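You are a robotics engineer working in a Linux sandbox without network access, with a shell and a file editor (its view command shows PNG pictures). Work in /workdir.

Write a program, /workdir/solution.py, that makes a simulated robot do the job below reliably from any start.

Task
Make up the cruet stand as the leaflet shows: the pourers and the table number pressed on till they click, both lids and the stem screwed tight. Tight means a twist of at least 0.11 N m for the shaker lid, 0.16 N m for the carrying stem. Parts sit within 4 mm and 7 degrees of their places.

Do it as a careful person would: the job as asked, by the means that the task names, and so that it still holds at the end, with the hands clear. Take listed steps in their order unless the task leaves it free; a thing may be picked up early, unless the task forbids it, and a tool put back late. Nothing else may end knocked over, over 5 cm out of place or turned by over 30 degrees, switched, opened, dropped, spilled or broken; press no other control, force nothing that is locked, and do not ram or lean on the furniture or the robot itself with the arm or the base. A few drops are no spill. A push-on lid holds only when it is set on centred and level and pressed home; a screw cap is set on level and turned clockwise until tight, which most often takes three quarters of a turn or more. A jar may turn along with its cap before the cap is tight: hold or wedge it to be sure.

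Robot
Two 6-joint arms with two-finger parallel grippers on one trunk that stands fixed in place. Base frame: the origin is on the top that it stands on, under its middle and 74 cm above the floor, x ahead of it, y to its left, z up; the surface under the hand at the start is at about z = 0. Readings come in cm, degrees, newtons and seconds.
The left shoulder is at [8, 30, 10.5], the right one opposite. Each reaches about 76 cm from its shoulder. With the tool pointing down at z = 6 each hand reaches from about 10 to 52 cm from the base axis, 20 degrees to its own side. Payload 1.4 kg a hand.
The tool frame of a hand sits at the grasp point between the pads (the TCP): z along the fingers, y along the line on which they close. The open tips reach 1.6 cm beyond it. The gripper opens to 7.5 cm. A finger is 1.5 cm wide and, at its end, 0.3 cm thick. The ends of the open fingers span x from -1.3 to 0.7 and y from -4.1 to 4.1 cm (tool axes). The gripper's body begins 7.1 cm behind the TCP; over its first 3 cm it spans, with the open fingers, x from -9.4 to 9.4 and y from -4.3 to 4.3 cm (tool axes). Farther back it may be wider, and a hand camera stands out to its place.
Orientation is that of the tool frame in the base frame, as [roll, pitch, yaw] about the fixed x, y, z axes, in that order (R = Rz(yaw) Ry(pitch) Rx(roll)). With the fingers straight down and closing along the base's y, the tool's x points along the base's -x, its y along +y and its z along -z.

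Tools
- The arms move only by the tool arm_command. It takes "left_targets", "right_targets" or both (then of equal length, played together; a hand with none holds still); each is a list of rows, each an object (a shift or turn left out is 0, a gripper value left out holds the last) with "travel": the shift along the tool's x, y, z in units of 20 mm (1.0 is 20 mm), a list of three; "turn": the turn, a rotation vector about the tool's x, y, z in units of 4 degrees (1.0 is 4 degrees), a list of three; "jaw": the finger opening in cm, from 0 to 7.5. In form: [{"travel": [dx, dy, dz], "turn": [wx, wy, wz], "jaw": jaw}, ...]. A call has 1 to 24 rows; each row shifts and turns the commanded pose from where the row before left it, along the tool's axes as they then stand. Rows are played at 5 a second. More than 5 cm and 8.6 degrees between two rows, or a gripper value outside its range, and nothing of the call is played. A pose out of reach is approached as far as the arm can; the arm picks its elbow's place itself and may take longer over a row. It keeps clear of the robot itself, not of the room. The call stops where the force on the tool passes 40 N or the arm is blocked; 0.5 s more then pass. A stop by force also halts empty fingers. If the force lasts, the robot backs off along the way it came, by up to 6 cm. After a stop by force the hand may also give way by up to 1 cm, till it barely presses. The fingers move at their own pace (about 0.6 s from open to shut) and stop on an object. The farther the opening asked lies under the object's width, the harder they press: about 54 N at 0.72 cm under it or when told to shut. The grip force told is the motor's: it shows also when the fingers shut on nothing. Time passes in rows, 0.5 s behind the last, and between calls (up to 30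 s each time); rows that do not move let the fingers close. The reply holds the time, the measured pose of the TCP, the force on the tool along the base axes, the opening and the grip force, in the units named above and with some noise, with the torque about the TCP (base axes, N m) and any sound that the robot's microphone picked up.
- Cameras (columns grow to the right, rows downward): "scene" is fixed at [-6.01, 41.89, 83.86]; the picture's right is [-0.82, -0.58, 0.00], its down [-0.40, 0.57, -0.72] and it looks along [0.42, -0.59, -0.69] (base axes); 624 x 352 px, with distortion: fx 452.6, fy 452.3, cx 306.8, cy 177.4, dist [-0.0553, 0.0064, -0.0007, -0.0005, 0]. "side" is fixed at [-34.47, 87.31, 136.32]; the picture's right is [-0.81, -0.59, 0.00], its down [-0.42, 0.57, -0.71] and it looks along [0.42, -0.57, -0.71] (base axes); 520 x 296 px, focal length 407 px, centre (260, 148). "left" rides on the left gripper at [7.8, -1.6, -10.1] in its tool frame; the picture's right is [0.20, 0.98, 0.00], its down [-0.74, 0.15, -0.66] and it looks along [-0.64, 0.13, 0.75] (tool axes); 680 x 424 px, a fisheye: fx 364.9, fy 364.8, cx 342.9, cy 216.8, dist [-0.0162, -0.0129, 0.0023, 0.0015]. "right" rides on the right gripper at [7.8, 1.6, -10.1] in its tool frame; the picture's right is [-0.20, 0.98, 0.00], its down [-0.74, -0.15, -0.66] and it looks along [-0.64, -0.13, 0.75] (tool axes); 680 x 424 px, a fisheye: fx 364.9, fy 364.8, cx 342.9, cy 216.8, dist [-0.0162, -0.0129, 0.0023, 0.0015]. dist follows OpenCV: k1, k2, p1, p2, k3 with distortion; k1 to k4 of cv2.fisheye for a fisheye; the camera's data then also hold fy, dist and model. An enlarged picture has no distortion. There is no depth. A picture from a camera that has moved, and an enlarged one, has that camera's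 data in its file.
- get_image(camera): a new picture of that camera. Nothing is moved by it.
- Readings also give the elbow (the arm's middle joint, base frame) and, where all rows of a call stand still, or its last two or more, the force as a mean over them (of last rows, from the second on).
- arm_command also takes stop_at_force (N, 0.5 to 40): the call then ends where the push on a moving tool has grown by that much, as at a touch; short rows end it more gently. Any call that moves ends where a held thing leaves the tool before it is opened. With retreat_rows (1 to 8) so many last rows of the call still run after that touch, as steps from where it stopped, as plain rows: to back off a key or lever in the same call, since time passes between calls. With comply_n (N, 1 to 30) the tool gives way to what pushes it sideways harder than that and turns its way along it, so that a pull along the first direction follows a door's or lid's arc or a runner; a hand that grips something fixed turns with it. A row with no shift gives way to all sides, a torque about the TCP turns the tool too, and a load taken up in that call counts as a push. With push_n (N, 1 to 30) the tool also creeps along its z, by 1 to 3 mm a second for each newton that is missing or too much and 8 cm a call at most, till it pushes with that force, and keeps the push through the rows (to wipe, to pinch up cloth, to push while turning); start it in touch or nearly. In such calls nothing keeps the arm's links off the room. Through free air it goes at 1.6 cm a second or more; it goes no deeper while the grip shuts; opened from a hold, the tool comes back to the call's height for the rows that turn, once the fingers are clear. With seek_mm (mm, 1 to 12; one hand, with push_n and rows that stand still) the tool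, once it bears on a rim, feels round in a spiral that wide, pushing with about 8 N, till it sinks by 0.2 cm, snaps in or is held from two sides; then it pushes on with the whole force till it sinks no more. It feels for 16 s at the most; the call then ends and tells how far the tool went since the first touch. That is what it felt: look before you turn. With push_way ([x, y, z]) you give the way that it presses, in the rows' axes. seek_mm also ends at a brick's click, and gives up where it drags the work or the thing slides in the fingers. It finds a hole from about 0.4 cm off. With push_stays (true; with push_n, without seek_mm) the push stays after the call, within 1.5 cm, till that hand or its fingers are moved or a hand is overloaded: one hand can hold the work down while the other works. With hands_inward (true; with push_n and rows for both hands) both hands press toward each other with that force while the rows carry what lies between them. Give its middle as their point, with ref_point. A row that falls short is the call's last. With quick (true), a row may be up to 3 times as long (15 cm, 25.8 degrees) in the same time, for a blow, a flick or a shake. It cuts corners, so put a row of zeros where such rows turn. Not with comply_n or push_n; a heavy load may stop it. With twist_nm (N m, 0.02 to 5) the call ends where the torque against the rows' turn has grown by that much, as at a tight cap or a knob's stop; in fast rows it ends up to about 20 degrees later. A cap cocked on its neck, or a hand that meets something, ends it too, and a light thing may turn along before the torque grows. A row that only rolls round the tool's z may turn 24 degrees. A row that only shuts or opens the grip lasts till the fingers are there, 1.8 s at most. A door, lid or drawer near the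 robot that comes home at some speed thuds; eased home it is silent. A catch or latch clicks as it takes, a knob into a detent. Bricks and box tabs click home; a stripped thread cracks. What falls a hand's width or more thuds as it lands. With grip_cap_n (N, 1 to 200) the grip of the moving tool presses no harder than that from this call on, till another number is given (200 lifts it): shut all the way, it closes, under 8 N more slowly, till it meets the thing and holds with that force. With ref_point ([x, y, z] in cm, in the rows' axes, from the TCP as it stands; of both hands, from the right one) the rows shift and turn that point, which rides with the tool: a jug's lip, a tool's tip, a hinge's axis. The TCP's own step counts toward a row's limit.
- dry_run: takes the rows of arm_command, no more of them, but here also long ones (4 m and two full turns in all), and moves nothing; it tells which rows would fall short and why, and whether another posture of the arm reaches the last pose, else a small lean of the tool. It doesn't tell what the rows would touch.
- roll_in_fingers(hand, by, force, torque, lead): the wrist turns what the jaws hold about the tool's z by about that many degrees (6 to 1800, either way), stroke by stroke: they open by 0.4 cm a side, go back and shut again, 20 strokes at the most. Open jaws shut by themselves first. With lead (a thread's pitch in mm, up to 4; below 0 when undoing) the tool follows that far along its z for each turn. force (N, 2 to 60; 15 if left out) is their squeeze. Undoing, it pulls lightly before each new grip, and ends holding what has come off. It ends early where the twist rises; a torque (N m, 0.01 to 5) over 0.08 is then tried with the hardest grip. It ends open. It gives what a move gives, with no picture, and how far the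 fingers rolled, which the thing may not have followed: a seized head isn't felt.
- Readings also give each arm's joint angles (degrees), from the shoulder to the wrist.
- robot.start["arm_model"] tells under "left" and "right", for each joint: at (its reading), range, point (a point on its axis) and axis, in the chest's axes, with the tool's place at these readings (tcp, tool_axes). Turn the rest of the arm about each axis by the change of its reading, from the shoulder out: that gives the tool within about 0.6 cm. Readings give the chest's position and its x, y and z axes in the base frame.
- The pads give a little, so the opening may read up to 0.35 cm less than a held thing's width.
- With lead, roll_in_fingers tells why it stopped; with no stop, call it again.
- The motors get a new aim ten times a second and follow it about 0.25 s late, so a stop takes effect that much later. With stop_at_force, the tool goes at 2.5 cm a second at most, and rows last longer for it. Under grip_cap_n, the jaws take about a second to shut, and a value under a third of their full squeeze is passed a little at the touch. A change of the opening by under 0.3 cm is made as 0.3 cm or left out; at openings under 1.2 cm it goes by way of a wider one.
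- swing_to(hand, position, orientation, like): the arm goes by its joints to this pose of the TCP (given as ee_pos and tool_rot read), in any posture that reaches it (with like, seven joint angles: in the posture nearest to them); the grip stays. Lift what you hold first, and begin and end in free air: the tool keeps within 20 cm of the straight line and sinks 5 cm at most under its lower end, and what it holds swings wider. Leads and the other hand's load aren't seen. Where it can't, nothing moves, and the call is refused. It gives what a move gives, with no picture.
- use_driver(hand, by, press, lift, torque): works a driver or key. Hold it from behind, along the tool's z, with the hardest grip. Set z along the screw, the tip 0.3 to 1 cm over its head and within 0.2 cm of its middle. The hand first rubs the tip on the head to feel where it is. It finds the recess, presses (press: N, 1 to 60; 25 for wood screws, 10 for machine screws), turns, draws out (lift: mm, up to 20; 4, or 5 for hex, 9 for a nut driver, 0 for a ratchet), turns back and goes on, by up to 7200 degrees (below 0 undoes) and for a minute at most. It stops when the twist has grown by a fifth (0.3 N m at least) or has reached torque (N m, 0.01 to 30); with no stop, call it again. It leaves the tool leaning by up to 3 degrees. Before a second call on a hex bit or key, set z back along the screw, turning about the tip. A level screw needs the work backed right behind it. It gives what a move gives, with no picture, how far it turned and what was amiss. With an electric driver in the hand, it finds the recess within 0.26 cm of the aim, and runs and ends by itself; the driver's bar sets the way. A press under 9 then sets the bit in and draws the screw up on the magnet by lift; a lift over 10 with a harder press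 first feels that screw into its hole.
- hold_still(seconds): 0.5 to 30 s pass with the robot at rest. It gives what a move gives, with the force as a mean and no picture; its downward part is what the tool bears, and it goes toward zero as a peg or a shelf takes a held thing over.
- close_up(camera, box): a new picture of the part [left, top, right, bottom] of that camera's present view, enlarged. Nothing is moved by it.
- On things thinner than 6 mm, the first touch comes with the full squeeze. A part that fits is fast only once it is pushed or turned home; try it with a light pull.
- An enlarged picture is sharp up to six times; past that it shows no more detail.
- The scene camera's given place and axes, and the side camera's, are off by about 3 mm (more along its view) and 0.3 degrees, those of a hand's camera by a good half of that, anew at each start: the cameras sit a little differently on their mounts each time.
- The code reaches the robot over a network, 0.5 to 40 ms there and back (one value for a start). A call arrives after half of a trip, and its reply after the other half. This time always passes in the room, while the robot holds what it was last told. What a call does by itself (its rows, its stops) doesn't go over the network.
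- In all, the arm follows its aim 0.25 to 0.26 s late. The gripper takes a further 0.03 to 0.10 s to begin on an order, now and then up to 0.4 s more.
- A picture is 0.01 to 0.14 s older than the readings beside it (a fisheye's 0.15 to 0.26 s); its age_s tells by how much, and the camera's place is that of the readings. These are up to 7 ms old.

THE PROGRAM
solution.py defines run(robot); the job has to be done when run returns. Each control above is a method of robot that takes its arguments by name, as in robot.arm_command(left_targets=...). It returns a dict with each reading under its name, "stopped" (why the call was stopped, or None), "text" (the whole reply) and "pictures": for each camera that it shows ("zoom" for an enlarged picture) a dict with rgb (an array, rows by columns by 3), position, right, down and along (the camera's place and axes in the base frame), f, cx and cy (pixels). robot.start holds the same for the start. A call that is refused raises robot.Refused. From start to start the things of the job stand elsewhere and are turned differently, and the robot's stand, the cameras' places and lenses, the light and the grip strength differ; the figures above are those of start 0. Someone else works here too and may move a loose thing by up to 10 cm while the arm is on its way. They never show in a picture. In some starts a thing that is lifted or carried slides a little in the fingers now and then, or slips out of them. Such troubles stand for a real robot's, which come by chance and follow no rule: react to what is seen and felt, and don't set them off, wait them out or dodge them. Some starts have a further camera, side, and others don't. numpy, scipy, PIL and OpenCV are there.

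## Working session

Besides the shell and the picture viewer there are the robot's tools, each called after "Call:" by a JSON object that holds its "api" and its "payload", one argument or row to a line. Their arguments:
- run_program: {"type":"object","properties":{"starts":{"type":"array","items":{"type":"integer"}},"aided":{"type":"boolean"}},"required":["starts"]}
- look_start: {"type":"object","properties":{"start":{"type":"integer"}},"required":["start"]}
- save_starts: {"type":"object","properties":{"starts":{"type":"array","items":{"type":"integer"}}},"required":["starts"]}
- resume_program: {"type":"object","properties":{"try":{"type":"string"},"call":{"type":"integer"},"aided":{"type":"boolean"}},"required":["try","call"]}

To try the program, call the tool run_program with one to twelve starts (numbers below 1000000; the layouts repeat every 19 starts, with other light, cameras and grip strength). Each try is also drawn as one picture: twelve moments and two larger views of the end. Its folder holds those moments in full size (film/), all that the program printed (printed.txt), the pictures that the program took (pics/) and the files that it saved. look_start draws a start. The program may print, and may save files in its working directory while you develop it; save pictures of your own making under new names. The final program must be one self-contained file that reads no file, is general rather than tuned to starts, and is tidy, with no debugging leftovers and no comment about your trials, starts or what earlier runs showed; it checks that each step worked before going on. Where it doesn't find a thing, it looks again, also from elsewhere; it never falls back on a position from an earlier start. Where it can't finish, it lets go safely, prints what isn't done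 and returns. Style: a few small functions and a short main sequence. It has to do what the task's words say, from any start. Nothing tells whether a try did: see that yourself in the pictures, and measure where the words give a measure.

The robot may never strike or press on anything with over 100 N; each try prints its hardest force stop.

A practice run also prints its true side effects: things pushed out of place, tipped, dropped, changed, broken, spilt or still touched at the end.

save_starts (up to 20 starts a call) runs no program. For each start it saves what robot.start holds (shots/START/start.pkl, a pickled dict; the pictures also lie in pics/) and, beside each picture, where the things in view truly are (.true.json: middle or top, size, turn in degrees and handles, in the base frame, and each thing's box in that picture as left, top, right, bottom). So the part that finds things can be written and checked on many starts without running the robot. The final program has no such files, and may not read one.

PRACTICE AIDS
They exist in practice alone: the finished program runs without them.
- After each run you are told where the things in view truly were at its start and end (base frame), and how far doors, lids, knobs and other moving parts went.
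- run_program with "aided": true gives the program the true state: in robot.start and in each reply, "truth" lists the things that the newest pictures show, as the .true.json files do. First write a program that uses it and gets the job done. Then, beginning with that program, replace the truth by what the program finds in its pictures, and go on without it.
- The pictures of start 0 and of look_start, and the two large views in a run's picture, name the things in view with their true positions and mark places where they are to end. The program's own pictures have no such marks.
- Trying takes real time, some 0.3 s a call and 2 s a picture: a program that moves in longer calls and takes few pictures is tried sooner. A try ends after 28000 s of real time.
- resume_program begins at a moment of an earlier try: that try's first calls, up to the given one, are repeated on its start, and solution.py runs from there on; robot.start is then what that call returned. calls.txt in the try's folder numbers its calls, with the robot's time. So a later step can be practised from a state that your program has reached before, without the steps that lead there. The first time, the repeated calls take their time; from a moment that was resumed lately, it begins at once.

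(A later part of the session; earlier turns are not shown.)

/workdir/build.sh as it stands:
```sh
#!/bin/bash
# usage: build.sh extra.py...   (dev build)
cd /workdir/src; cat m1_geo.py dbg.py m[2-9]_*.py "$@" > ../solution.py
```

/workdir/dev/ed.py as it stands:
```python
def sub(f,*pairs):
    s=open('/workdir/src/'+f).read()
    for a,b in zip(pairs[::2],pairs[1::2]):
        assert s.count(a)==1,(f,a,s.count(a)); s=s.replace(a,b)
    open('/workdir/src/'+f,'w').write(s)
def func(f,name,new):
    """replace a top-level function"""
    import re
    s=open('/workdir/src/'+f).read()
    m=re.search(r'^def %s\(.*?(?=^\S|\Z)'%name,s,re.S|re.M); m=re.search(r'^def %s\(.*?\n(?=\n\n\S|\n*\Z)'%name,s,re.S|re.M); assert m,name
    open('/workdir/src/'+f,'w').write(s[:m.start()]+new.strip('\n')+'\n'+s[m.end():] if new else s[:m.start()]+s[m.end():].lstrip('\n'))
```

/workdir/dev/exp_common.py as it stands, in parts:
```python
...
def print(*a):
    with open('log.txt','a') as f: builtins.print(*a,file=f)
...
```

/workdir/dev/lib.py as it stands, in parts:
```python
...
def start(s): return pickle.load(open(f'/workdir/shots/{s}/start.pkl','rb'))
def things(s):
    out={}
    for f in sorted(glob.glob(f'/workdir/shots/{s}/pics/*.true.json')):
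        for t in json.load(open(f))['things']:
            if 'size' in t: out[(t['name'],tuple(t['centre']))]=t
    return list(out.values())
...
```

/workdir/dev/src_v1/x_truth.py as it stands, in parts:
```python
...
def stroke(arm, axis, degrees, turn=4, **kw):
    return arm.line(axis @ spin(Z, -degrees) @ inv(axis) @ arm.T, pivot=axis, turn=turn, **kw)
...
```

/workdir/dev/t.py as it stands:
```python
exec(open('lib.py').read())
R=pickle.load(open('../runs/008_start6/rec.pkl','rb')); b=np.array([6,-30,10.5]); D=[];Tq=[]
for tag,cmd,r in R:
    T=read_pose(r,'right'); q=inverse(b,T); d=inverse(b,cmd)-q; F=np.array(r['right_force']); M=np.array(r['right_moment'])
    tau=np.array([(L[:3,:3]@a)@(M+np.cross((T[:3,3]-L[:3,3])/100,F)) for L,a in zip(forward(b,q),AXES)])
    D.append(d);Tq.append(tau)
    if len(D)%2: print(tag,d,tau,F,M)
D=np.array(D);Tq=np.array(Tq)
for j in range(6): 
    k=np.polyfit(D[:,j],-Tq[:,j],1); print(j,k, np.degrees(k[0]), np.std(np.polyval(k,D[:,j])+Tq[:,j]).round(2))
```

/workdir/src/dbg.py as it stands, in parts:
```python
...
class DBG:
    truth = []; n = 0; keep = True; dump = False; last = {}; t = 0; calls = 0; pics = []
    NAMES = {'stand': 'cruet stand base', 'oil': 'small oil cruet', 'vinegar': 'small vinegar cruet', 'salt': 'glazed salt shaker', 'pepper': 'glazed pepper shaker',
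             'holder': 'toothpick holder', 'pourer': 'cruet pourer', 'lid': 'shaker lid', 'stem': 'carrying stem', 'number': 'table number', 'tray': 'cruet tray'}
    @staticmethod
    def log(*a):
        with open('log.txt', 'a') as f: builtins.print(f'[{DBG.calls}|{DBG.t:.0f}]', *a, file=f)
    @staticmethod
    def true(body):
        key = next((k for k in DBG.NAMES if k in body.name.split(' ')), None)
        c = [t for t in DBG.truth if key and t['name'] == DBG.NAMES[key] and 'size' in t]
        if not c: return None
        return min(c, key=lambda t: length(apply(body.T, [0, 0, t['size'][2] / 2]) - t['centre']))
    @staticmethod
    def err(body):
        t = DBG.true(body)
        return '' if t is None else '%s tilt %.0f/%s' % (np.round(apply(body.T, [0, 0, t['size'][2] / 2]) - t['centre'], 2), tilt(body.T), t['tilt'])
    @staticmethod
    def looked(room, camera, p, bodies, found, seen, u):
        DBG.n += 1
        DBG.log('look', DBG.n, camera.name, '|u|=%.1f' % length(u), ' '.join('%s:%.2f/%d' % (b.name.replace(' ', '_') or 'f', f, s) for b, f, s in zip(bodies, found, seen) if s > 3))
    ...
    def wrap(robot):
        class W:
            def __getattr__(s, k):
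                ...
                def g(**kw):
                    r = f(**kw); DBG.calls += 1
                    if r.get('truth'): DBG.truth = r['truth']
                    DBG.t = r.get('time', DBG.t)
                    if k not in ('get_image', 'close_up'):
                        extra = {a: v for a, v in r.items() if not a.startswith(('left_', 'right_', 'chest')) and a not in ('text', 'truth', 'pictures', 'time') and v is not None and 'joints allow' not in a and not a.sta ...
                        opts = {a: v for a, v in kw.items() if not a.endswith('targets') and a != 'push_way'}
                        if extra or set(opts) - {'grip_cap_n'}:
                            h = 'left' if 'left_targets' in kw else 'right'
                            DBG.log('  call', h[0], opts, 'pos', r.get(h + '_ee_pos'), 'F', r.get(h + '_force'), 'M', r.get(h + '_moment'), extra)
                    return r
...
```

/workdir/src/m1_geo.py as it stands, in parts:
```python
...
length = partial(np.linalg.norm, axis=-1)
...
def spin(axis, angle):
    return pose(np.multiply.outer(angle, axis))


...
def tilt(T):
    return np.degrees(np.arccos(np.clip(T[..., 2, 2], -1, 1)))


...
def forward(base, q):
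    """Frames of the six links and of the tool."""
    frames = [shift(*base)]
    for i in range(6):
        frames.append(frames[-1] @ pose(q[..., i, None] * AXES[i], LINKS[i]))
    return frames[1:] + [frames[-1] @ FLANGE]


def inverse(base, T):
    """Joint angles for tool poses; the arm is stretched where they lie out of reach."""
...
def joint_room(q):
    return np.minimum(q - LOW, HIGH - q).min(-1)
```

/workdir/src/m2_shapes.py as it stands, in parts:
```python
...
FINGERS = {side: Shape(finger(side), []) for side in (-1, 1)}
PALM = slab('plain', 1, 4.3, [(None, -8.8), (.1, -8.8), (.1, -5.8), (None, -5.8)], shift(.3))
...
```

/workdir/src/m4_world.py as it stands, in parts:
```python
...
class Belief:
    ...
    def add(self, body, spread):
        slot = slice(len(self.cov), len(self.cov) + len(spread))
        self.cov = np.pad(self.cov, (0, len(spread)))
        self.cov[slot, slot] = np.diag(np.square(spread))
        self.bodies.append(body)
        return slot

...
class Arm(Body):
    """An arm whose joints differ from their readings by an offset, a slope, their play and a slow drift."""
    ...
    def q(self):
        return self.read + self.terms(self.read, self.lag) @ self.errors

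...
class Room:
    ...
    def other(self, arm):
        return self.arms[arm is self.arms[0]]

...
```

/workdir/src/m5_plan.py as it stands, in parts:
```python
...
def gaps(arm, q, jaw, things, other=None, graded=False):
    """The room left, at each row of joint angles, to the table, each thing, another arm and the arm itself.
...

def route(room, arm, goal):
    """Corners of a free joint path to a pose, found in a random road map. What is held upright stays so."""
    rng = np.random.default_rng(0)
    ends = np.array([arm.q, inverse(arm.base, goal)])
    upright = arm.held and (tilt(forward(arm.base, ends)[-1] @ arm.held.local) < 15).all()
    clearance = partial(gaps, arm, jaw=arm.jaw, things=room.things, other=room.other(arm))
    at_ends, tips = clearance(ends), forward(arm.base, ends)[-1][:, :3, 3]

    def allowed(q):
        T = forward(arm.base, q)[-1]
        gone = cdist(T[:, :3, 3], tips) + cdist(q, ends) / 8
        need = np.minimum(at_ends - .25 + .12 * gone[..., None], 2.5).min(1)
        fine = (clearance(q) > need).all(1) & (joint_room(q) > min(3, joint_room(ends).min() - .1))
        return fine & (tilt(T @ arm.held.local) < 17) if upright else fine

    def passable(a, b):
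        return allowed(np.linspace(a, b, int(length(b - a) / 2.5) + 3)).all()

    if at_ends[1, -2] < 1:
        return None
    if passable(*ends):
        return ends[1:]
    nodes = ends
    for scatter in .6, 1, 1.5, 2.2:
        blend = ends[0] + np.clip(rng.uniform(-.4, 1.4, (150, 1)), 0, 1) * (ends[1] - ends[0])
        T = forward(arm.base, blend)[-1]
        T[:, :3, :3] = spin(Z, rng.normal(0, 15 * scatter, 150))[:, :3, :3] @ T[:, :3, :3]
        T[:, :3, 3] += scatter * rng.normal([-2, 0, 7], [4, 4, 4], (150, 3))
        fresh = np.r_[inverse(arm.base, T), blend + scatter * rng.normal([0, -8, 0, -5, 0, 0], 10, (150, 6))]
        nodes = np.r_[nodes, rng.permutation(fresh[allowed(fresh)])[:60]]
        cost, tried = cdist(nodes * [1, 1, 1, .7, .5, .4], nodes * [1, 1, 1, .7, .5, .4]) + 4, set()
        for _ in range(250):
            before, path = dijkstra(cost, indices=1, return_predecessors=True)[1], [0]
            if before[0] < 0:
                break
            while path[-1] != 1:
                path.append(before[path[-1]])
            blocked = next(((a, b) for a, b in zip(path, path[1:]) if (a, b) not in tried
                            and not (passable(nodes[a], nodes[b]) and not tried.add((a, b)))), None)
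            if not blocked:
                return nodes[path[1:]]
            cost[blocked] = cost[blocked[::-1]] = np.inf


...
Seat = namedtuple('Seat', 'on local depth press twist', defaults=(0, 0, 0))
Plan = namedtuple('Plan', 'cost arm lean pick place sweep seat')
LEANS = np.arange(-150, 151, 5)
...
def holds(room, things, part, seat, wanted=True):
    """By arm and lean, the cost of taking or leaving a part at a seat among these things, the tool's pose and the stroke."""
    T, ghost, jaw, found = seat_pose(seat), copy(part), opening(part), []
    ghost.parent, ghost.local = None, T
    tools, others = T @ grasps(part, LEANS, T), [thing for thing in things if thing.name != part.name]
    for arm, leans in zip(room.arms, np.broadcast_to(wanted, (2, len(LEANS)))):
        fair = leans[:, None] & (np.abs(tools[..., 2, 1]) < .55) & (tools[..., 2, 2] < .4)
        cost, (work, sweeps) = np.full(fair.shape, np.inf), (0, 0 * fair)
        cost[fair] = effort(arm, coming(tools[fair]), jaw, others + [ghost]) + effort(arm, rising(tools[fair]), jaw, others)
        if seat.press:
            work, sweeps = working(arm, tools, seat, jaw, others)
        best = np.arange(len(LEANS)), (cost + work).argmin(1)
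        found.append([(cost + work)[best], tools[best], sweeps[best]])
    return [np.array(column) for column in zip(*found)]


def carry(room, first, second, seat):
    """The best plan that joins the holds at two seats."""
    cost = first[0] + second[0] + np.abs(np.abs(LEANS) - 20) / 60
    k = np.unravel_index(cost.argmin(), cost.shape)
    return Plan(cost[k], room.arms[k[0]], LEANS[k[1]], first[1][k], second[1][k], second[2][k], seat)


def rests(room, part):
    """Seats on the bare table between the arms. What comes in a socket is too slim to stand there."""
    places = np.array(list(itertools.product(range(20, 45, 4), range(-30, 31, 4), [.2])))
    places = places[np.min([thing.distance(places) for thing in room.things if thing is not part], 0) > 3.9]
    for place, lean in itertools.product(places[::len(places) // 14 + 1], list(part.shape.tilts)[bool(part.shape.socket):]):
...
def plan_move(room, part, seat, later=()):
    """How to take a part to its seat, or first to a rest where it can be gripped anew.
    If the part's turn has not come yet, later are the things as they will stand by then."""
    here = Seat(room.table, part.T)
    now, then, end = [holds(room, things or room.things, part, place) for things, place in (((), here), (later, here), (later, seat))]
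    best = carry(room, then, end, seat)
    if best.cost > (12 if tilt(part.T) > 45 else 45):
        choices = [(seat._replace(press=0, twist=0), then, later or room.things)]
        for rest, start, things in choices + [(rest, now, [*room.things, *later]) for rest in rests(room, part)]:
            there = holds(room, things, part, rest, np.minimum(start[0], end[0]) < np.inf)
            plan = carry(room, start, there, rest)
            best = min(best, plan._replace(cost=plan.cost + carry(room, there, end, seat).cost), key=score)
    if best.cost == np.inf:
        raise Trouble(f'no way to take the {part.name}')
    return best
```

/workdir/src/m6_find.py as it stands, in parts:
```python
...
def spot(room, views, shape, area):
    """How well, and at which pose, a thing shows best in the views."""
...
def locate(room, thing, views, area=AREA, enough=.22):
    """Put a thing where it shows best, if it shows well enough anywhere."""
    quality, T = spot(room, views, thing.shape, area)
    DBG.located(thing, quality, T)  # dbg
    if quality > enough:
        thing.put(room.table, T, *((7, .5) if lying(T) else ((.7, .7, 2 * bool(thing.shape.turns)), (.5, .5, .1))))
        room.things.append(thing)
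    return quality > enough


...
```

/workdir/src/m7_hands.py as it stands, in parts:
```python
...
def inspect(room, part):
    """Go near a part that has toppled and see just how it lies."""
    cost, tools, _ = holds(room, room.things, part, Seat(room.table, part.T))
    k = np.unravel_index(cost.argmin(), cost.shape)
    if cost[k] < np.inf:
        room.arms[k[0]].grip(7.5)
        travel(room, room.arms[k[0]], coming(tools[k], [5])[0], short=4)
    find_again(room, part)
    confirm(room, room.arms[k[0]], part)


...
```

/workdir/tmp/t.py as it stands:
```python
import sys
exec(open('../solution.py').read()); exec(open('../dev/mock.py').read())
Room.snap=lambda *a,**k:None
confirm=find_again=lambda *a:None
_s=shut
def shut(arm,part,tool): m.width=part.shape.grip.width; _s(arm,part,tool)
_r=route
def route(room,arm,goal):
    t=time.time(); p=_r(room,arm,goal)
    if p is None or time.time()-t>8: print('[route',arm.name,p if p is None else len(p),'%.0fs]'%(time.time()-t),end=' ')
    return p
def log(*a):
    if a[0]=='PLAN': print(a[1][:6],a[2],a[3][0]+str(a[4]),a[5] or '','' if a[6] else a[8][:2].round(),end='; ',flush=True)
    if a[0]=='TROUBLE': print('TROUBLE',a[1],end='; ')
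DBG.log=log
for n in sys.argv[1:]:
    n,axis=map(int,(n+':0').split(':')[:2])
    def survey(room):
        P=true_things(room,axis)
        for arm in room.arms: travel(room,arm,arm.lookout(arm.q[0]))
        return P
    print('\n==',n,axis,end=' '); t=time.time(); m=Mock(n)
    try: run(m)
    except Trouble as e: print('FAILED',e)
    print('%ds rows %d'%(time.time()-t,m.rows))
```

```bash
cd /workdir/tmp; python - <<'E'
s=open('t.py').read()
s=s.replace("_r=route","_l=Arm.line\nArm.line=lambda s,*a,**k:_l(s,*a,**{**k,**({'press':0} if 'press' in k else {})})\n_r=route")
s=s.replace("    return p\n","""    if p is None and time.time()-t>3:
        ends=np.array([arm.q,inverse(arm.base,goal)]); g=gaps(arm,ends,arm.jaw,room.things,room.other(arm)); names=['tab']+[t.name for t in room.things if t is not arm.held]+['other','self']
        print(ends.round(),[[(n,round(x,1)) for n,x in zip(names,r.tolist()) if x<2.5] for r in g],arm.held and tilt(forward(arm.base,ends)[-1]@arm.held.local)); raise SystemExit
    return p
""")
open('t.py','w').write(s)
E
export OMP_NUM_THREADS=1 OPENBLAS_NUM_THREADS=1; (timeout 570 python t.py 0:49 3:-15 9:0 > a.txt 2>&1 & timeout 570 python t.py 16:-5 > b.txt 2>&1; wait); cat a.txt b.txt
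```

```text
== 0 49 table  17.7 r105  [ 22. -15.]; stem 4.1 r30 135 ; oil cr 2.0 l45  ; [route left None 0s] vinega 3.3 r-20  ; [route right None 0s] [route right None 22s] [[  47.   45.  -34.   74.  -19. -106.]
 [ -15.   14.    9.   67.   20.   90.]] [[], []] [0.09 0.  ]

== 16 -5 second 10.4 l110  [22.  7.]; table  15.4 r-85  [ 22. -10.]; stem 4.4 r40 120 ; oil cr 1.9 l40  ; [route left None 0s] [route left None 7s] [[  9.  13.  11.  41. -32.  49.]
 [-28.  22.  -4.  50. -34.  55.]] [[], []] [0. 0.]
```

```bash
cd /workdir/tmp; python - <<'E'
s=open('t.py').read()
s=s.replace("; raise SystemExit","\n        for x in np.linspace(*ends,12): print(x.round(),[(n,round(v,1)) for n,v in zip(names,gaps(arm,x[None],arm.jaw,room.things,room.other(arm))[0].tolist()) if v<2.5],forward(arm.base,x)[-1][:3,3].round())\n        raise SystemExit")
open('t.py','w').write(s)
E
export OMP_NUM_THREADS=1 OPENBLAS_NUM_THREADS=1; timeout 570 python t.py 16:-5
```

```text
== 16 -5 second 10.4 l110  [22.  7.]; table  15.4 r-85  [ 22. -10.]; stem 4.4 r40 120 ; oil cr 1.9 l40  ; [route left None 0s] [route left None 6s] [[  9.  13.  11.  41. -32.  49.]
 [-28.  22.  -4.  50. -34.  55.]] [[], []] [0. 0.]
[  9.  13.  11.  41. -32.  49.] [] [46. 30.  9.]
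[  6.  14.  10.  42. -32.  49.] [] [47. 28. 10.]
[  2.  14.   9.  42. -33.  50.] [('vinegar cruet', 2.4)] [47. 25. 10.]
[ -1.  15.   7.  43. -33.  50.] [('vinegar cruet', 0.0)] [47. 23. 10.]
[ -5.  16.   6.  44. -33.  51.] [('vinegar cruet', -1.7)] [47. 21. 10.]
[ -8.  17.   5.  45. -33.  51.] [('vinegar cruet', -2.0)] [46. 18. 10.]
[-11.  18.   3.  46. -33.  52.] [('vinegar cruet', -1.3)] [46. 16. 10.]
[-15.  19.   2.  47. -34.  53.] [('vinegar cruet', 0.9)] [45. 13. 10.]
[-18.  19.   0.  47. -34.  53.] [] [44. 11. 10.]
[-22.  20.  -1.  48. -34.  54.] [('stand', 2.4)] [43.  8. 10.]
[-25.  21.  -2.  49. -34.  54.] [('stand', 2.4)] [42.  6. 10.]
[-28.  22.  -4.  50. -34.  55.] [] [41.  4. 11.]
```

```bash
cd /workdir; python - <<'E'
exec(open('/workdir/dev/ed.py').read())
func('m5_plan.py','route','''
def route(room, arm, goal):
    """Corners of a free joint path to a pose, found in a random road map. What is held upright stays so."""
    rng = np.random.default_rng(0)
    nodes = ends = np.array([arm.q, inverse(arm.base, goal)])
    clearance = partial(gaps, arm, jaw=arm.jaw, things=room.things, other=room.other(arm))
    at_ends, tools = clearance(ends), forward(arm.base, ends)[-1]
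    upright = arm.held and (tilt(tools @ arm.held.local) < 15).all()

    def allowed(q):
        T = forward(arm.base, q)[-1]
        gone = cdist(T[:, :3, 3], tools[:, :3, 3]) + cdist(q, ends) / 8
        need = np.minimum(at_ends - .25 + .12 * gone[..., None], margin).min(1)
        fine = (clearance(q) > need).all(1) & (joint_room(q) > min(3, joint_room(ends).min() - .1))
        return fine & (tilt(T @ arm.held.local) < slant) if upright else fine

    if at_ends[1, -2] < 1:
        return None
    for scatter, margin, slant in (.6, 2.5, 16), (1, 2.5, 16), (1.5, 2, 20), (1, 1.4, 28), (2.2, 1.4, 28):
        blend = ends[0] + np.clip(rng.uniform(-.5, 1.5, (150, 1)), 0, 1) * (ends[1] - ends[0])
        T = forward(arm.base, blend)[-1]
        T[:, :3, :3] = spin(Z, rng.normal(0, 15 * scatter, 150))[:, :3, :3] @ T[:, :3, :3]
        T[:, :3, 3] += scatter * rng.normal([-2, 0, 8], [4, 4, 4], (150, 3))
        fresh = np.r_[inverse(arm.base, T), blend + scatter * rng.normal([0, -8, 0, -5, 0, 0], 10, (150, 6))]
        nodes = np.r_[nodes, rng.permutation(fresh[allowed(fresh)])[:50]]
        if path := shortest(nodes, lambda a, b: allowed(np.linspace(a, b, int(length(b - a) / 2.5) + 3)).all()):
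            return nodes[path]


def shortest(nodes, passable):
    """The way from the first node to the second. Its legs are tested only as they come into question."""
    weighed = nodes * [1, 1, 1, .7, .5, .4]
    cost, tested = cdist(weighed, weighed) + 6, set()
    for _ in range(2 * len(nodes) + 150):
        before, path = dijkstra(cost, indices=1, return_predecessors=True)[1], [0]
        if before[0] < 0:
            return None
        while path[-1] != 1:
            path.append(before[path[-1]])
        for a, b in sorted(set(zip(path, path[1:])) - tested, key=min):
            if not passable(nodes[a], nodes[b]):
                cost[a, b] = cost[b, a] = np.inf
                break
            tested.add((a, b))
        else:
            return path[1:]
''')
sub('m5_plan.py','''        best = np.arange(len(LEANS)), (cost + work).argmin(1)
        found.append([(cost + work)[best], tools[best], sweeps[best]])
    return [np.array(column) for column in zip(*found)]
''','''        found.append([cost + work, tools, inverse(arm.base, tools), sweeps])
    return Holds(*map(np.array, zip(*found)))
''','"""By arm and lean, the cost of taking or leaving a part at a seat among these things, the tool\'s pose and the stroke."""',
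'"""By arm, lean and yaw, the ways of taking or leaving a part at a seat among these things."""',
"Plan = namedtuple","Holds = namedtuple('Holds', 'cost tools q sweeps')\nPlan = namedtuple",
"np.minimum(start[0], end[0]) < np.inf)","np.minimum(start.cost, end.cost).min(2) < np.inf)")
func('m5_plan.py','carry','''
def carry(room, first, second, seat):
    """The best plan that joins the holds at two seats."""
    a, k, i, j = np.nonzero((first.cost[..., None] + second.cost[..., None, :]) < np.inf)
    swing = (first.q[a, k, i] - second.q[a, k, j]) / [150, 150, 150, 150, 90, 110]
    cost = first.cost[a, k, i] + second.cost[a, k, j] + np.sum(swing ** 2 + swing ** 4, 1) + np.abs(np.abs(LEANS[k]) - 20) / 60
    if not len(cost):
        return Plan(np.inf, *[None] * 6)
    a, k, i, j = [index[cost.argmin()] for index in (a, k, i, j)]
    return Plan(cost.min(), room.arms[a], LEANS[k], first.tools[a, k, i], second.tools[a, k, j], second.sweeps[a, k, j], seat)
''')
sub('m7_hands.py',"cost, tools, _ = holds(","cost, tools, *_ = holds(")
E
./build.sh; cd tmp; export OMP_NUM_THREADS=1 OPENBLAS_NUM_THREADS=1; (timeout 570 python t.py 0:49 3:-15 9:0 > a.txt 2>&1 & timeout 570 python t.py 16:-5 4 14:137 > b.txt 2>&1; wait); cat a.txt b.txt | sed 's/\[route [a-z]* None 0s\] /*/g'
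```

```text
== 0 49 table  19.7 r110  [ 20. -32.]; stem 4.4 r40 120 ; oil cr 2.2 l45  ; *vinega 4.7 r50  ; *first  3.0 r25  ; *second 14.6 l80  ; **second 2.7 r25  ; *salt s 2.3 r40  ; pepper 2.6 r40  ; first  11.5 r40 90 ; second 13.6 r40 60 ; toothp 4.9 r45  ; *table  11.7 r75  ; 58s rows 2379

== 3 -15 second 16.9 r105  [18.  9.]; stem 4.5 r45 120 ; oil cr 2.0 l40  ; vinega 5.2 r45  ; *first  3.1 l30  ; second 8.2 l75  ; *salt s 2.2 r45  ; *pepper 2.0 r-20  ; first  10.8 l40 105 ; *second 11.7 r40 75 ; toothp 5.0 r50  ; *table  14.3 r75  ; 43s rows 2299

== 9 0 second 18.4 r110  [ 19. -28.]; stem 4.4 r30 135 ; oil cr 2.2 l45  ; *vinega 4.2 r45  ; *[route right 3 9s] first  3.0 r25  ; *second 7.9 r70  ; salt s 2.5 r40  ; pepper 2.5 r40  ; first  11.2 r40 90 ; second 12.7 r35 75 ; toothp 4.9 r45  ; *table  36.5 r100  [ 21. -28.]; table  10.2 r75  ; table  2.9 r30  ; 48s rows 2372

== 16 -5 second 13.2 l115  [19.  8.]; table  18.7 r-85  [22. -1.]; *stem 4.5 r45 120 ; oil cr 2.0 l40  ; vinega 5.3 r50  ; *first  3.1 l25  ; second 9.0 l80  ; **salt s 2.2 r45  ; *pepper 2.1 r-20  ; first  10.7 l40 105 ; *second 11.9 r40 75 ; toothp 5.4 l45  ; *table  10.3 l80  ; 47s rows 2390

== 4 0 table  22.5 r135  [ 20. -24.]; stem 4.4 r30 135 ; oil cr 3.2 l50  ; *vinega 4.5 r45  ; *first  3.2 r25  ; *second 2.6 r20  ; salt s 2.3 r45  ; pepper 2.5 r40  ; first  11.5 r40 90 ; second 13.2 r35 75 ; toothp 5.4 r45  ; *table  9.6 r80  ; *table  2.9 r30  ; 32s rows 2222

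== 14 137 second 10.9 l-60  [ 21. -16.]; table  20.8 r-75  [22.  3.]; *stem 4.3 r35 120 ; oil cr 1.8 l40  ; *vinega 3.1 r35  ; first  3.2 l25  ; second 7.7 r70  ; salt s 2.5 r40  ; *pepper 2.0 r-20  ; first  11.1 l45 105 ; *second 11.8 r40 75 ; toothp 5.0 r45  ; [route right 4 11s] *table  10.1 l75  ; 56s rows 2364
```

```bash
cd /workdir; python - <<'E'
exec(open('/workdir/dev/ed.py').read())
sub('dbg.py',"    @staticmethod\n    def wrap","""    @staticmethod
    def save(room, thing, views, area):
        for v in views:
            if not hasattr(v.picture, 'id'):
                v.picture.id = DBG.saved = getattr(DBG, 'saved', 0) + 1
                pickle.dump(({**v.picture.__dict__, 'rgb': v.picture.rgb.astype(np.uint8), 'tints': None}, v.back, [(0 if m is PALM else 1 if m is FINGERS[1].mesh else -1, T) for m, T in v.hands], v.balls), open('p%03d.pkl' % DBG.saved, 'wb'))
        with open('spots.pkl', 'ab') as f: pickle.dump((thing.name, [v.picture.id for v in views], area, [(t.name, t.T) for t in room.things], DBG.truth), f)
    @staticmethod
    def wrap""")
sub('m6_find.py',"    quality, T = spot(room, views, thing.shape, area)\n","    DBG.save(room, thing, views, area)  # dbg\n    quality, T = spot(room, views, thing.shape, area)\n")
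sub('dbg.py',"if r.get('truth'): DBG.truth = r['truth']","""if r.get('truth'):
                        names = {t['name'] for t in r['truth']}
                        DBG.truth = r['truth'] + [t for t in DBG.truth if t['name'] not in names or (t['name'] in ('cruet tray', 'cruet pourer', 'shaker lid') and sum(u['name'] == t['name'] for u in r['truth']) < 2 and all(length(np.subtract(t['centre'], u['centre'])) > 2.5 for u in r['truth'] if u['name'] == t['name']))][:14]""")
E
./build.sh
```

```text
(no output)
```

Call:
{"api": "run_program", "payload": {
  "starts": [38,40,41,52],
  "aided": true
}}

```text
start 38: the program crashed; ended at 593 s after 380 calls; force stops 0; side effects: none; picture: runs/015_start38/film.png
truly, at the start (base frame, cm): cruet stand base middle [38.0, -22.5, 1.3], turned -90.0 degrees; small oil cruet middle [46.3, 10.1, 5.7], turned -88.0 degrees; small vinegar cruet middle [46.7, -0.9, 5.7], turned -88.0 degrees; glazed salt shaker middle [37.0, -40.7, 3.4], turned -134.0 degrees; glazed pepper shaker middle [37.5, -51.0, 3.4], turned -90.0 degrees; toothpick holder middle [27.5, 4.0, 3.7], turned -88.0 degrees; cruet pourer middle [36.3, 9.8, 3.3], turned -88.0 degrees; cruet pourer middle [46.2, -7.2, 1.7], turned 49.0 degrees; shaker lid middle [28.5, -43.0, 1.4], turned -90.0 degrees; shaker lid middle [28.5, -51.0, 1.4], turned -90.0 degrees; carrying stem middle [47.0, -56.0, 7.6], turned -90.0 degrees; table number middle [43.3, -43.3, 1.3], turned 104.0 degrees; cruet tray middle [38.0, -50.0, 1.1], turned -90.0 degrees; cruet tray middle [37.5, 4.8, 0.9], turned -88.0 degrees; spray arm tray middle [30.0, 20.5, -24.4], turned -90.0 degrees
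truly, at the end (base frame, cm): cruet stand base middle [38.2, -22.5, 1.3], turned -89.0 degrees; small oil cruet middle [41.0, -16.4, 6.2], turned -107.0 degrees; small vinegar cruet middle [41.4, -28.8, 6.2], turned -75.0 degrees; glazed salt shaker middle [37.0, -40.7, 3.4], turned -134.0 degrees; glazed pepper shaker middle [37.5, -51.0, 3.4], turned -90.0 degrees; toothpick holder middle [37.1, 11.4, 2.0], turned 48.0 degrees; cruet pourer middle [41.0, -16.4, 13.0], turned -156.0 degrees; cruet pourer middle [44.6, -11.0, 1.7], turned 130.0 degrees; shaker lid middle [28.5, -43.0, 1.4], turned -90.0 degrees; shaker lid middle [28.5, -51.0, 1.4], turned -90.0 degrees; carrying stem middle [41.2, -22.5, 8.6], turned -33.0 degrees; table number middle [18.8, -22.0, 0.9], turned -150.0 degrees; cruet tray middle [38.0, 1.9, 0.9], turned -97.0 degrees; leaflet middle [64.5, -22.5, 13.3], turned -90.0 degrees; cruet tray middle [38.0, -50.0, 1.1], turned -90.0 degrees
Traceback (most recent call last):
  File "solution.py", line 1532, in run
    mount(room, part, seat)
    ~~~~~^^^^^^^^^^^^^^^^^^
  File "solution.py", line 1514, in mount
    raise Trouble(f'{part.name}: {reason}')
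<run_path>.Trouble: second pourer: no way to take the second pourer

start 40: the program crashed; ended at 1665 s after 1061 calls; force stops 0; side effects: cruets leaflet on the floor; picture: runs/015_start40/film.png
truly, at the start (base frame, cm): cruet stand base middle [38.0, -22.5, 1.3], turned -90.0 degrees; small oil cruet middle [45.8, 9.8, 5.7], turned -86.0 degrees; small vinegar cruet middle [46.5, -1.2, 5.7], turned -86.0 degrees; glazed salt shaker middle [37.6, -41.4, 3.4], turned -42.0 degrees; glazed pepper shaker middle [36.3, -53.5, 3.4], turned -91.0 degrees; toothpick holder middle [27.2, 3.0, 3.7], turned -86.0 degrees; cruet pourer middle [35.8, 9.1, 3.3], turned -86.0 degrees; cruet pourer middle [36.6, -1.9, 3.3], turned -86.0 degrees; shaker lid middle [27.4, -45.4, 1.4], turned -91.0 degrees; shaker lid middle [27.3, -53.4, 1.4], turned -91.0 degrees; carrying stem middle [45.8, -58.6, 7.6], turned -91.0 degrees; table number middle [50.6, -16.7, 0.9], turned 6.0 degrees; leaflet middle [64.5, -22.5, 13.3], turned -90.0 degrees; cruet tray middle [36.9, -52.5, 1.1], turned -91.0 degrees; cruet tray middle [37.2, 4.2, 0.9], turned -86.0 degrees
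truly, at the end (base frame, cm): cruet stand base middle [38.1, -22.5, 1.3], turned -90.0 degrees; small oil cruet middle [41.0, -16.4, 6.2], turned -98.0 degrees; small vinegar cruet middle [41.1, -28.8, 6.2], turned -123.0 degrees; glazed salt shaker middle [34.2, -16.4, 3.9], turned 99.0 degrees; glazed pepper shaker middle [34.3, -28.8, 3.9], turned -28.0 degrees; toothpick holder middle [25.7, -12.9, 1.6], turned -3.0 degrees; cruet pourer middle [41.1, -28.8, 13.0], turned -155.0 degrees; cruet pourer middle [41.0, -16.4, 13.0], turned -118.0 degrees; shaker lid middle [27.4, -45.4, 1.4], turned -91.0 degrees; shaker lid middle [34.2, -16.4, 6.9], turned -56.0 degrees; carrying stem middle [41.1, -22.5, 8.6], turned -26.0 degrees; table number middle [20.2, -18.4, 0.9], turned -1.0 degrees; cruet tray middle [58.6, -18.1, 0.9], turned 180.0 degrees; cruet tray middle [36.9, -52.5, 1.1], turned -91.0 degrees
Traceback (most recent call last):
  File "solution.py", line 1532, in run
    mount(room, part, seat)
    ~~~~~^^^^^^^^^^^^^^^^^^
  File "solution.py", line 1502, in mount
    attempt(room, plan, part)
    ~~~~~~~^^^^^^^^^^^^^^^^^^
  File "solution.py", line 1474, in attempt
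    screw(room, plan, part)
    ~~~~~^^^^^^^^^^^^^^^^^^
  File "solution.py", line 1431, in screw
    stopped = arm.line(turned(arm.T, part.T, 30 if stops else plan.sweep), turn=2 if stops else 6.6, pivot=part.T,
  File "solution.py", line 749, in line
    return self.play(forward(self.base, reads)[-1], touching=press is not None, **options)
           ~~~~~~~~~^^^^^^^^^^^^^^^^^^^^^^^^^^^^^^^^^^^^^^^^^^^^^^^^^^^^^^^^^^^^^^^^^^^^^^
  File "solution.py", line 704, in play
    reply = self.robot.arm_command(**{self.name + '_targets': rows[first:first + 24]}, **options)
  File "solution.py", line 193, in g
    r = f(**kw); DBG.calls += 1
Refused: row 1 steps farther than a row can; nothing moved

start 41: the program crashed; ended at 747 s after 531 calls; force stops 0; side effects: none; picture: runs/015_start41/film.png
truly, at the start (base frame, cm): cruet stand base middle [38.0, -2.5, 1.3], turned -90.0 degrees; small oil cruet middle [46.2, 31.2, 5.7], turned -92.0 degrees; small vinegar cruet middle [50.3, 7.5, 5.3], turned 96.0 degrees; glazed salt shaker middle [39.9, -22.1, 3.4], turned 176.0 degrees; glazed pepper shaker middle [35.7, -32.8, 3.4], turned -89.0 degrees; toothpick holder middle [27.0, 26.4, 3.7], turned -92.0 degrees; cruet pourer middle [36.2, 31.6, 3.3], turned -92.0 degrees; cruet pourer middle [50.1, 1.2, 1.3], turned -167.0 degrees; shaker lid middle [26.6, -24.9, 1.4], turned -89.0 degrees; shaker lid middle [26.7, -32.9, 1.4], turned -89.0 degrees; carrying stem middle [45.3, -37.7, 7.6], turned -89.0 degrees; table number middle [47.0, -21.4, 1.3], turned -23.0 degrees; cruet tray middle [37.0, 26.5, 0.9], turned -92.0 degrees; cruet tray middle [36.2, -31.8, 1.1], turned -89.0 degrees; leaflet middle [65.3, -3.3, 13.3], turned -91.0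 degrees
truly, at the end (base frame, cm): cruet stand base middle [37.8, -2.4, 1.3], turned -89.0 degrees; small oil cruet middle [40.8, 3.9, 6.2], turned -133.0 degrees; small vinegar cruet middle [41.0, -8.6, 6.2], turned 77.0 degrees; glazed salt shaker middle [39.9, -22.1, 3.4], turned 176.0 degrees; glazed pepper shaker middle [35.7, -32.8, 3.4], turned -89.0 degrees; toothpick holder middle [27.0, 26.4, 3.7], turned -92.0 degrees; cruet pourer middle [36.2, 31.6, 3.3], turned -92.0 degrees; cruet pourer middle [19.5, 7.3, 1.3], turned -79.0 degrees; shaker lid middle [26.6, -24.9, 1.4], turned -89.0 degrees; shaker lid middle [26.7, -32.9, 1.4], turned -89.0 degrees; carrying stem middle [40.8, -2.3, 8.6], turned -15.0 degrees; table number middle [47.0, -21.4, 1.3], turned -23.0 degrees; cruet tray middle [37.1, 26.5, 0.9], turned -92.0 degrees
truly, parts that move: salad spinner lid turns from 0 (shut) to 105 (open) degrees: -0 at the start, -0 to -0 on the way, -0 at the end; salad spinner basket turns from 0 (shut) to 360 (open) degrees: -0 at the start, -0 to -0 on the way, -0 at the end
Traceback (most recent call last):
  File "solution.py", line 1532, in run
    mount(room, part, seat)
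    ~~~~~^^^^^^^^^^^^^^^^^^
  File "solution.py", line 1514, in mount
    raise Trouble(f'{part.name}: {reason}')
<run_path>.Trouble: first pourer: the first pourer did not go into its place

start 52: the program crashed; ended at 3085 s after 1878 calls; force stops 0; side effects: none; picture: runs/015_start52/film.png
truly, at the start (base frame, cm): cruet stand base middle [33.0, -7.5, 1.3], turned -90.0 degrees; small oil cruet middle [40.0, 26.7, 5.7], turned -91.0 degrees; small vinegar cruet middle [44.7, -15.3, 5.3], turned -7.0 degrees; glazed salt shaker middle [34.5, -25.9, 3.4], turned -35.0 degrees; glazed pepper shaker middle [32.5, -36.0, 3.4], turned -90.0 degrees; toothpick holder middle [20.9, 21.6, 3.7], turned -91.0 degrees; cruet pourer middle [30.0, 26.9, 3.3], turned -91.0 degrees; cruet pourer middle [44.7, 3.6, 1.3], turned 139.0 degrees; shaker lid middle [23.5, -28.0, 1.4], turned -90.0 degrees; shaker lid middle [23.5, -36.0, 1.4], turned -90.0 degrees; carrying stem middle [42.0, -41.0, 7.6], turned -90.0 degrees; table number middle [45.7, -25.4, 1.3], turned -106.0 degrees; cruet tray middle [30.9, 21.9, 0.9], turned -91.0 degrees; cruet tray middle [33.0, -35.0, 1.1], turned -90.0 degrees; leaflet middle [59.9, -6.0, 13.3], turned -90.0 degrees
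truly, at the end (base frame, cm): cruet stand base middle [33.0, -7.5, 1.3], turned -90.0 degrees; small oil cruet middle [36.0, -1.4, 6.2], turned -133.0 degrees; small vinegar cruet middle [36.0, -13.7, 6.2], turned 0.0 degrees; glazed salt shaker middle [29.2, -1.3, 3.9], turned -70.0 degrees; glazed pepper shaker middle [25.2, -10.8, 3.0], turned 89.0 degrees; toothpick holder middle [20.9, 21.6, 3.7], turned -91.0 degrees; cruet pourer middle [36.0, -1.4, 13.0], turned -119.0 degrees; cruet pourer middle [36.0, -13.7, 13.0], turned -135.0 degrees; shaker lid middle [22.5, -11.2, 1.8], turned -84.0 degrees; shaker lid middle [29.2, -1.3, 6.9], turned 102.0 degrees; carrying stem middle [36.0, -7.5, 8.6], turned -29.0 degrees; table number middle [19.1, -10.2, 0.9], turned -100.0 degrees; salad spinner middle [30.9, -85.5, 18.7], turned -90.0 degrees; salad spinner basket middle [30.0, -85.5, 16.9], turned to -0.0 degrees (shut 0.0, open 360.0); cruet tray middle [31.0, 21.9, 0.9], turned -91.0 degrees; salad spinner lid middle [29.5, -85.5, 25.5], turned to -0.0 degrees (shut 0.0, open 105.0)
truly, parts that move: salad spinner lid turns from 0 (shut) to 105 (open) degrees: -0 at the start, -0 to -0 on the way, -0 at the end; salad spinner basket turns from 0 (shut) to 360 (open) degrees: -0 at the start, -0 to -0 on the way, -0 at the end; burger press plunger slides from 0 (shut) to 85 (open) mm: -0 at the start, -0 to -0 on the way, -0 at the end
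Traceback (most recent call last):
  File "solution.py", line 1532, in run
    mount(room, part, seat)
    ~~~~~^^^^^^^^^^^^^^^^^^
  File "solution.py", line 1514, in mount
    raise Trouble(f'{part.name}: {reason}')
<run_path>.Trouble: second lid: the second lid is not where it was
```

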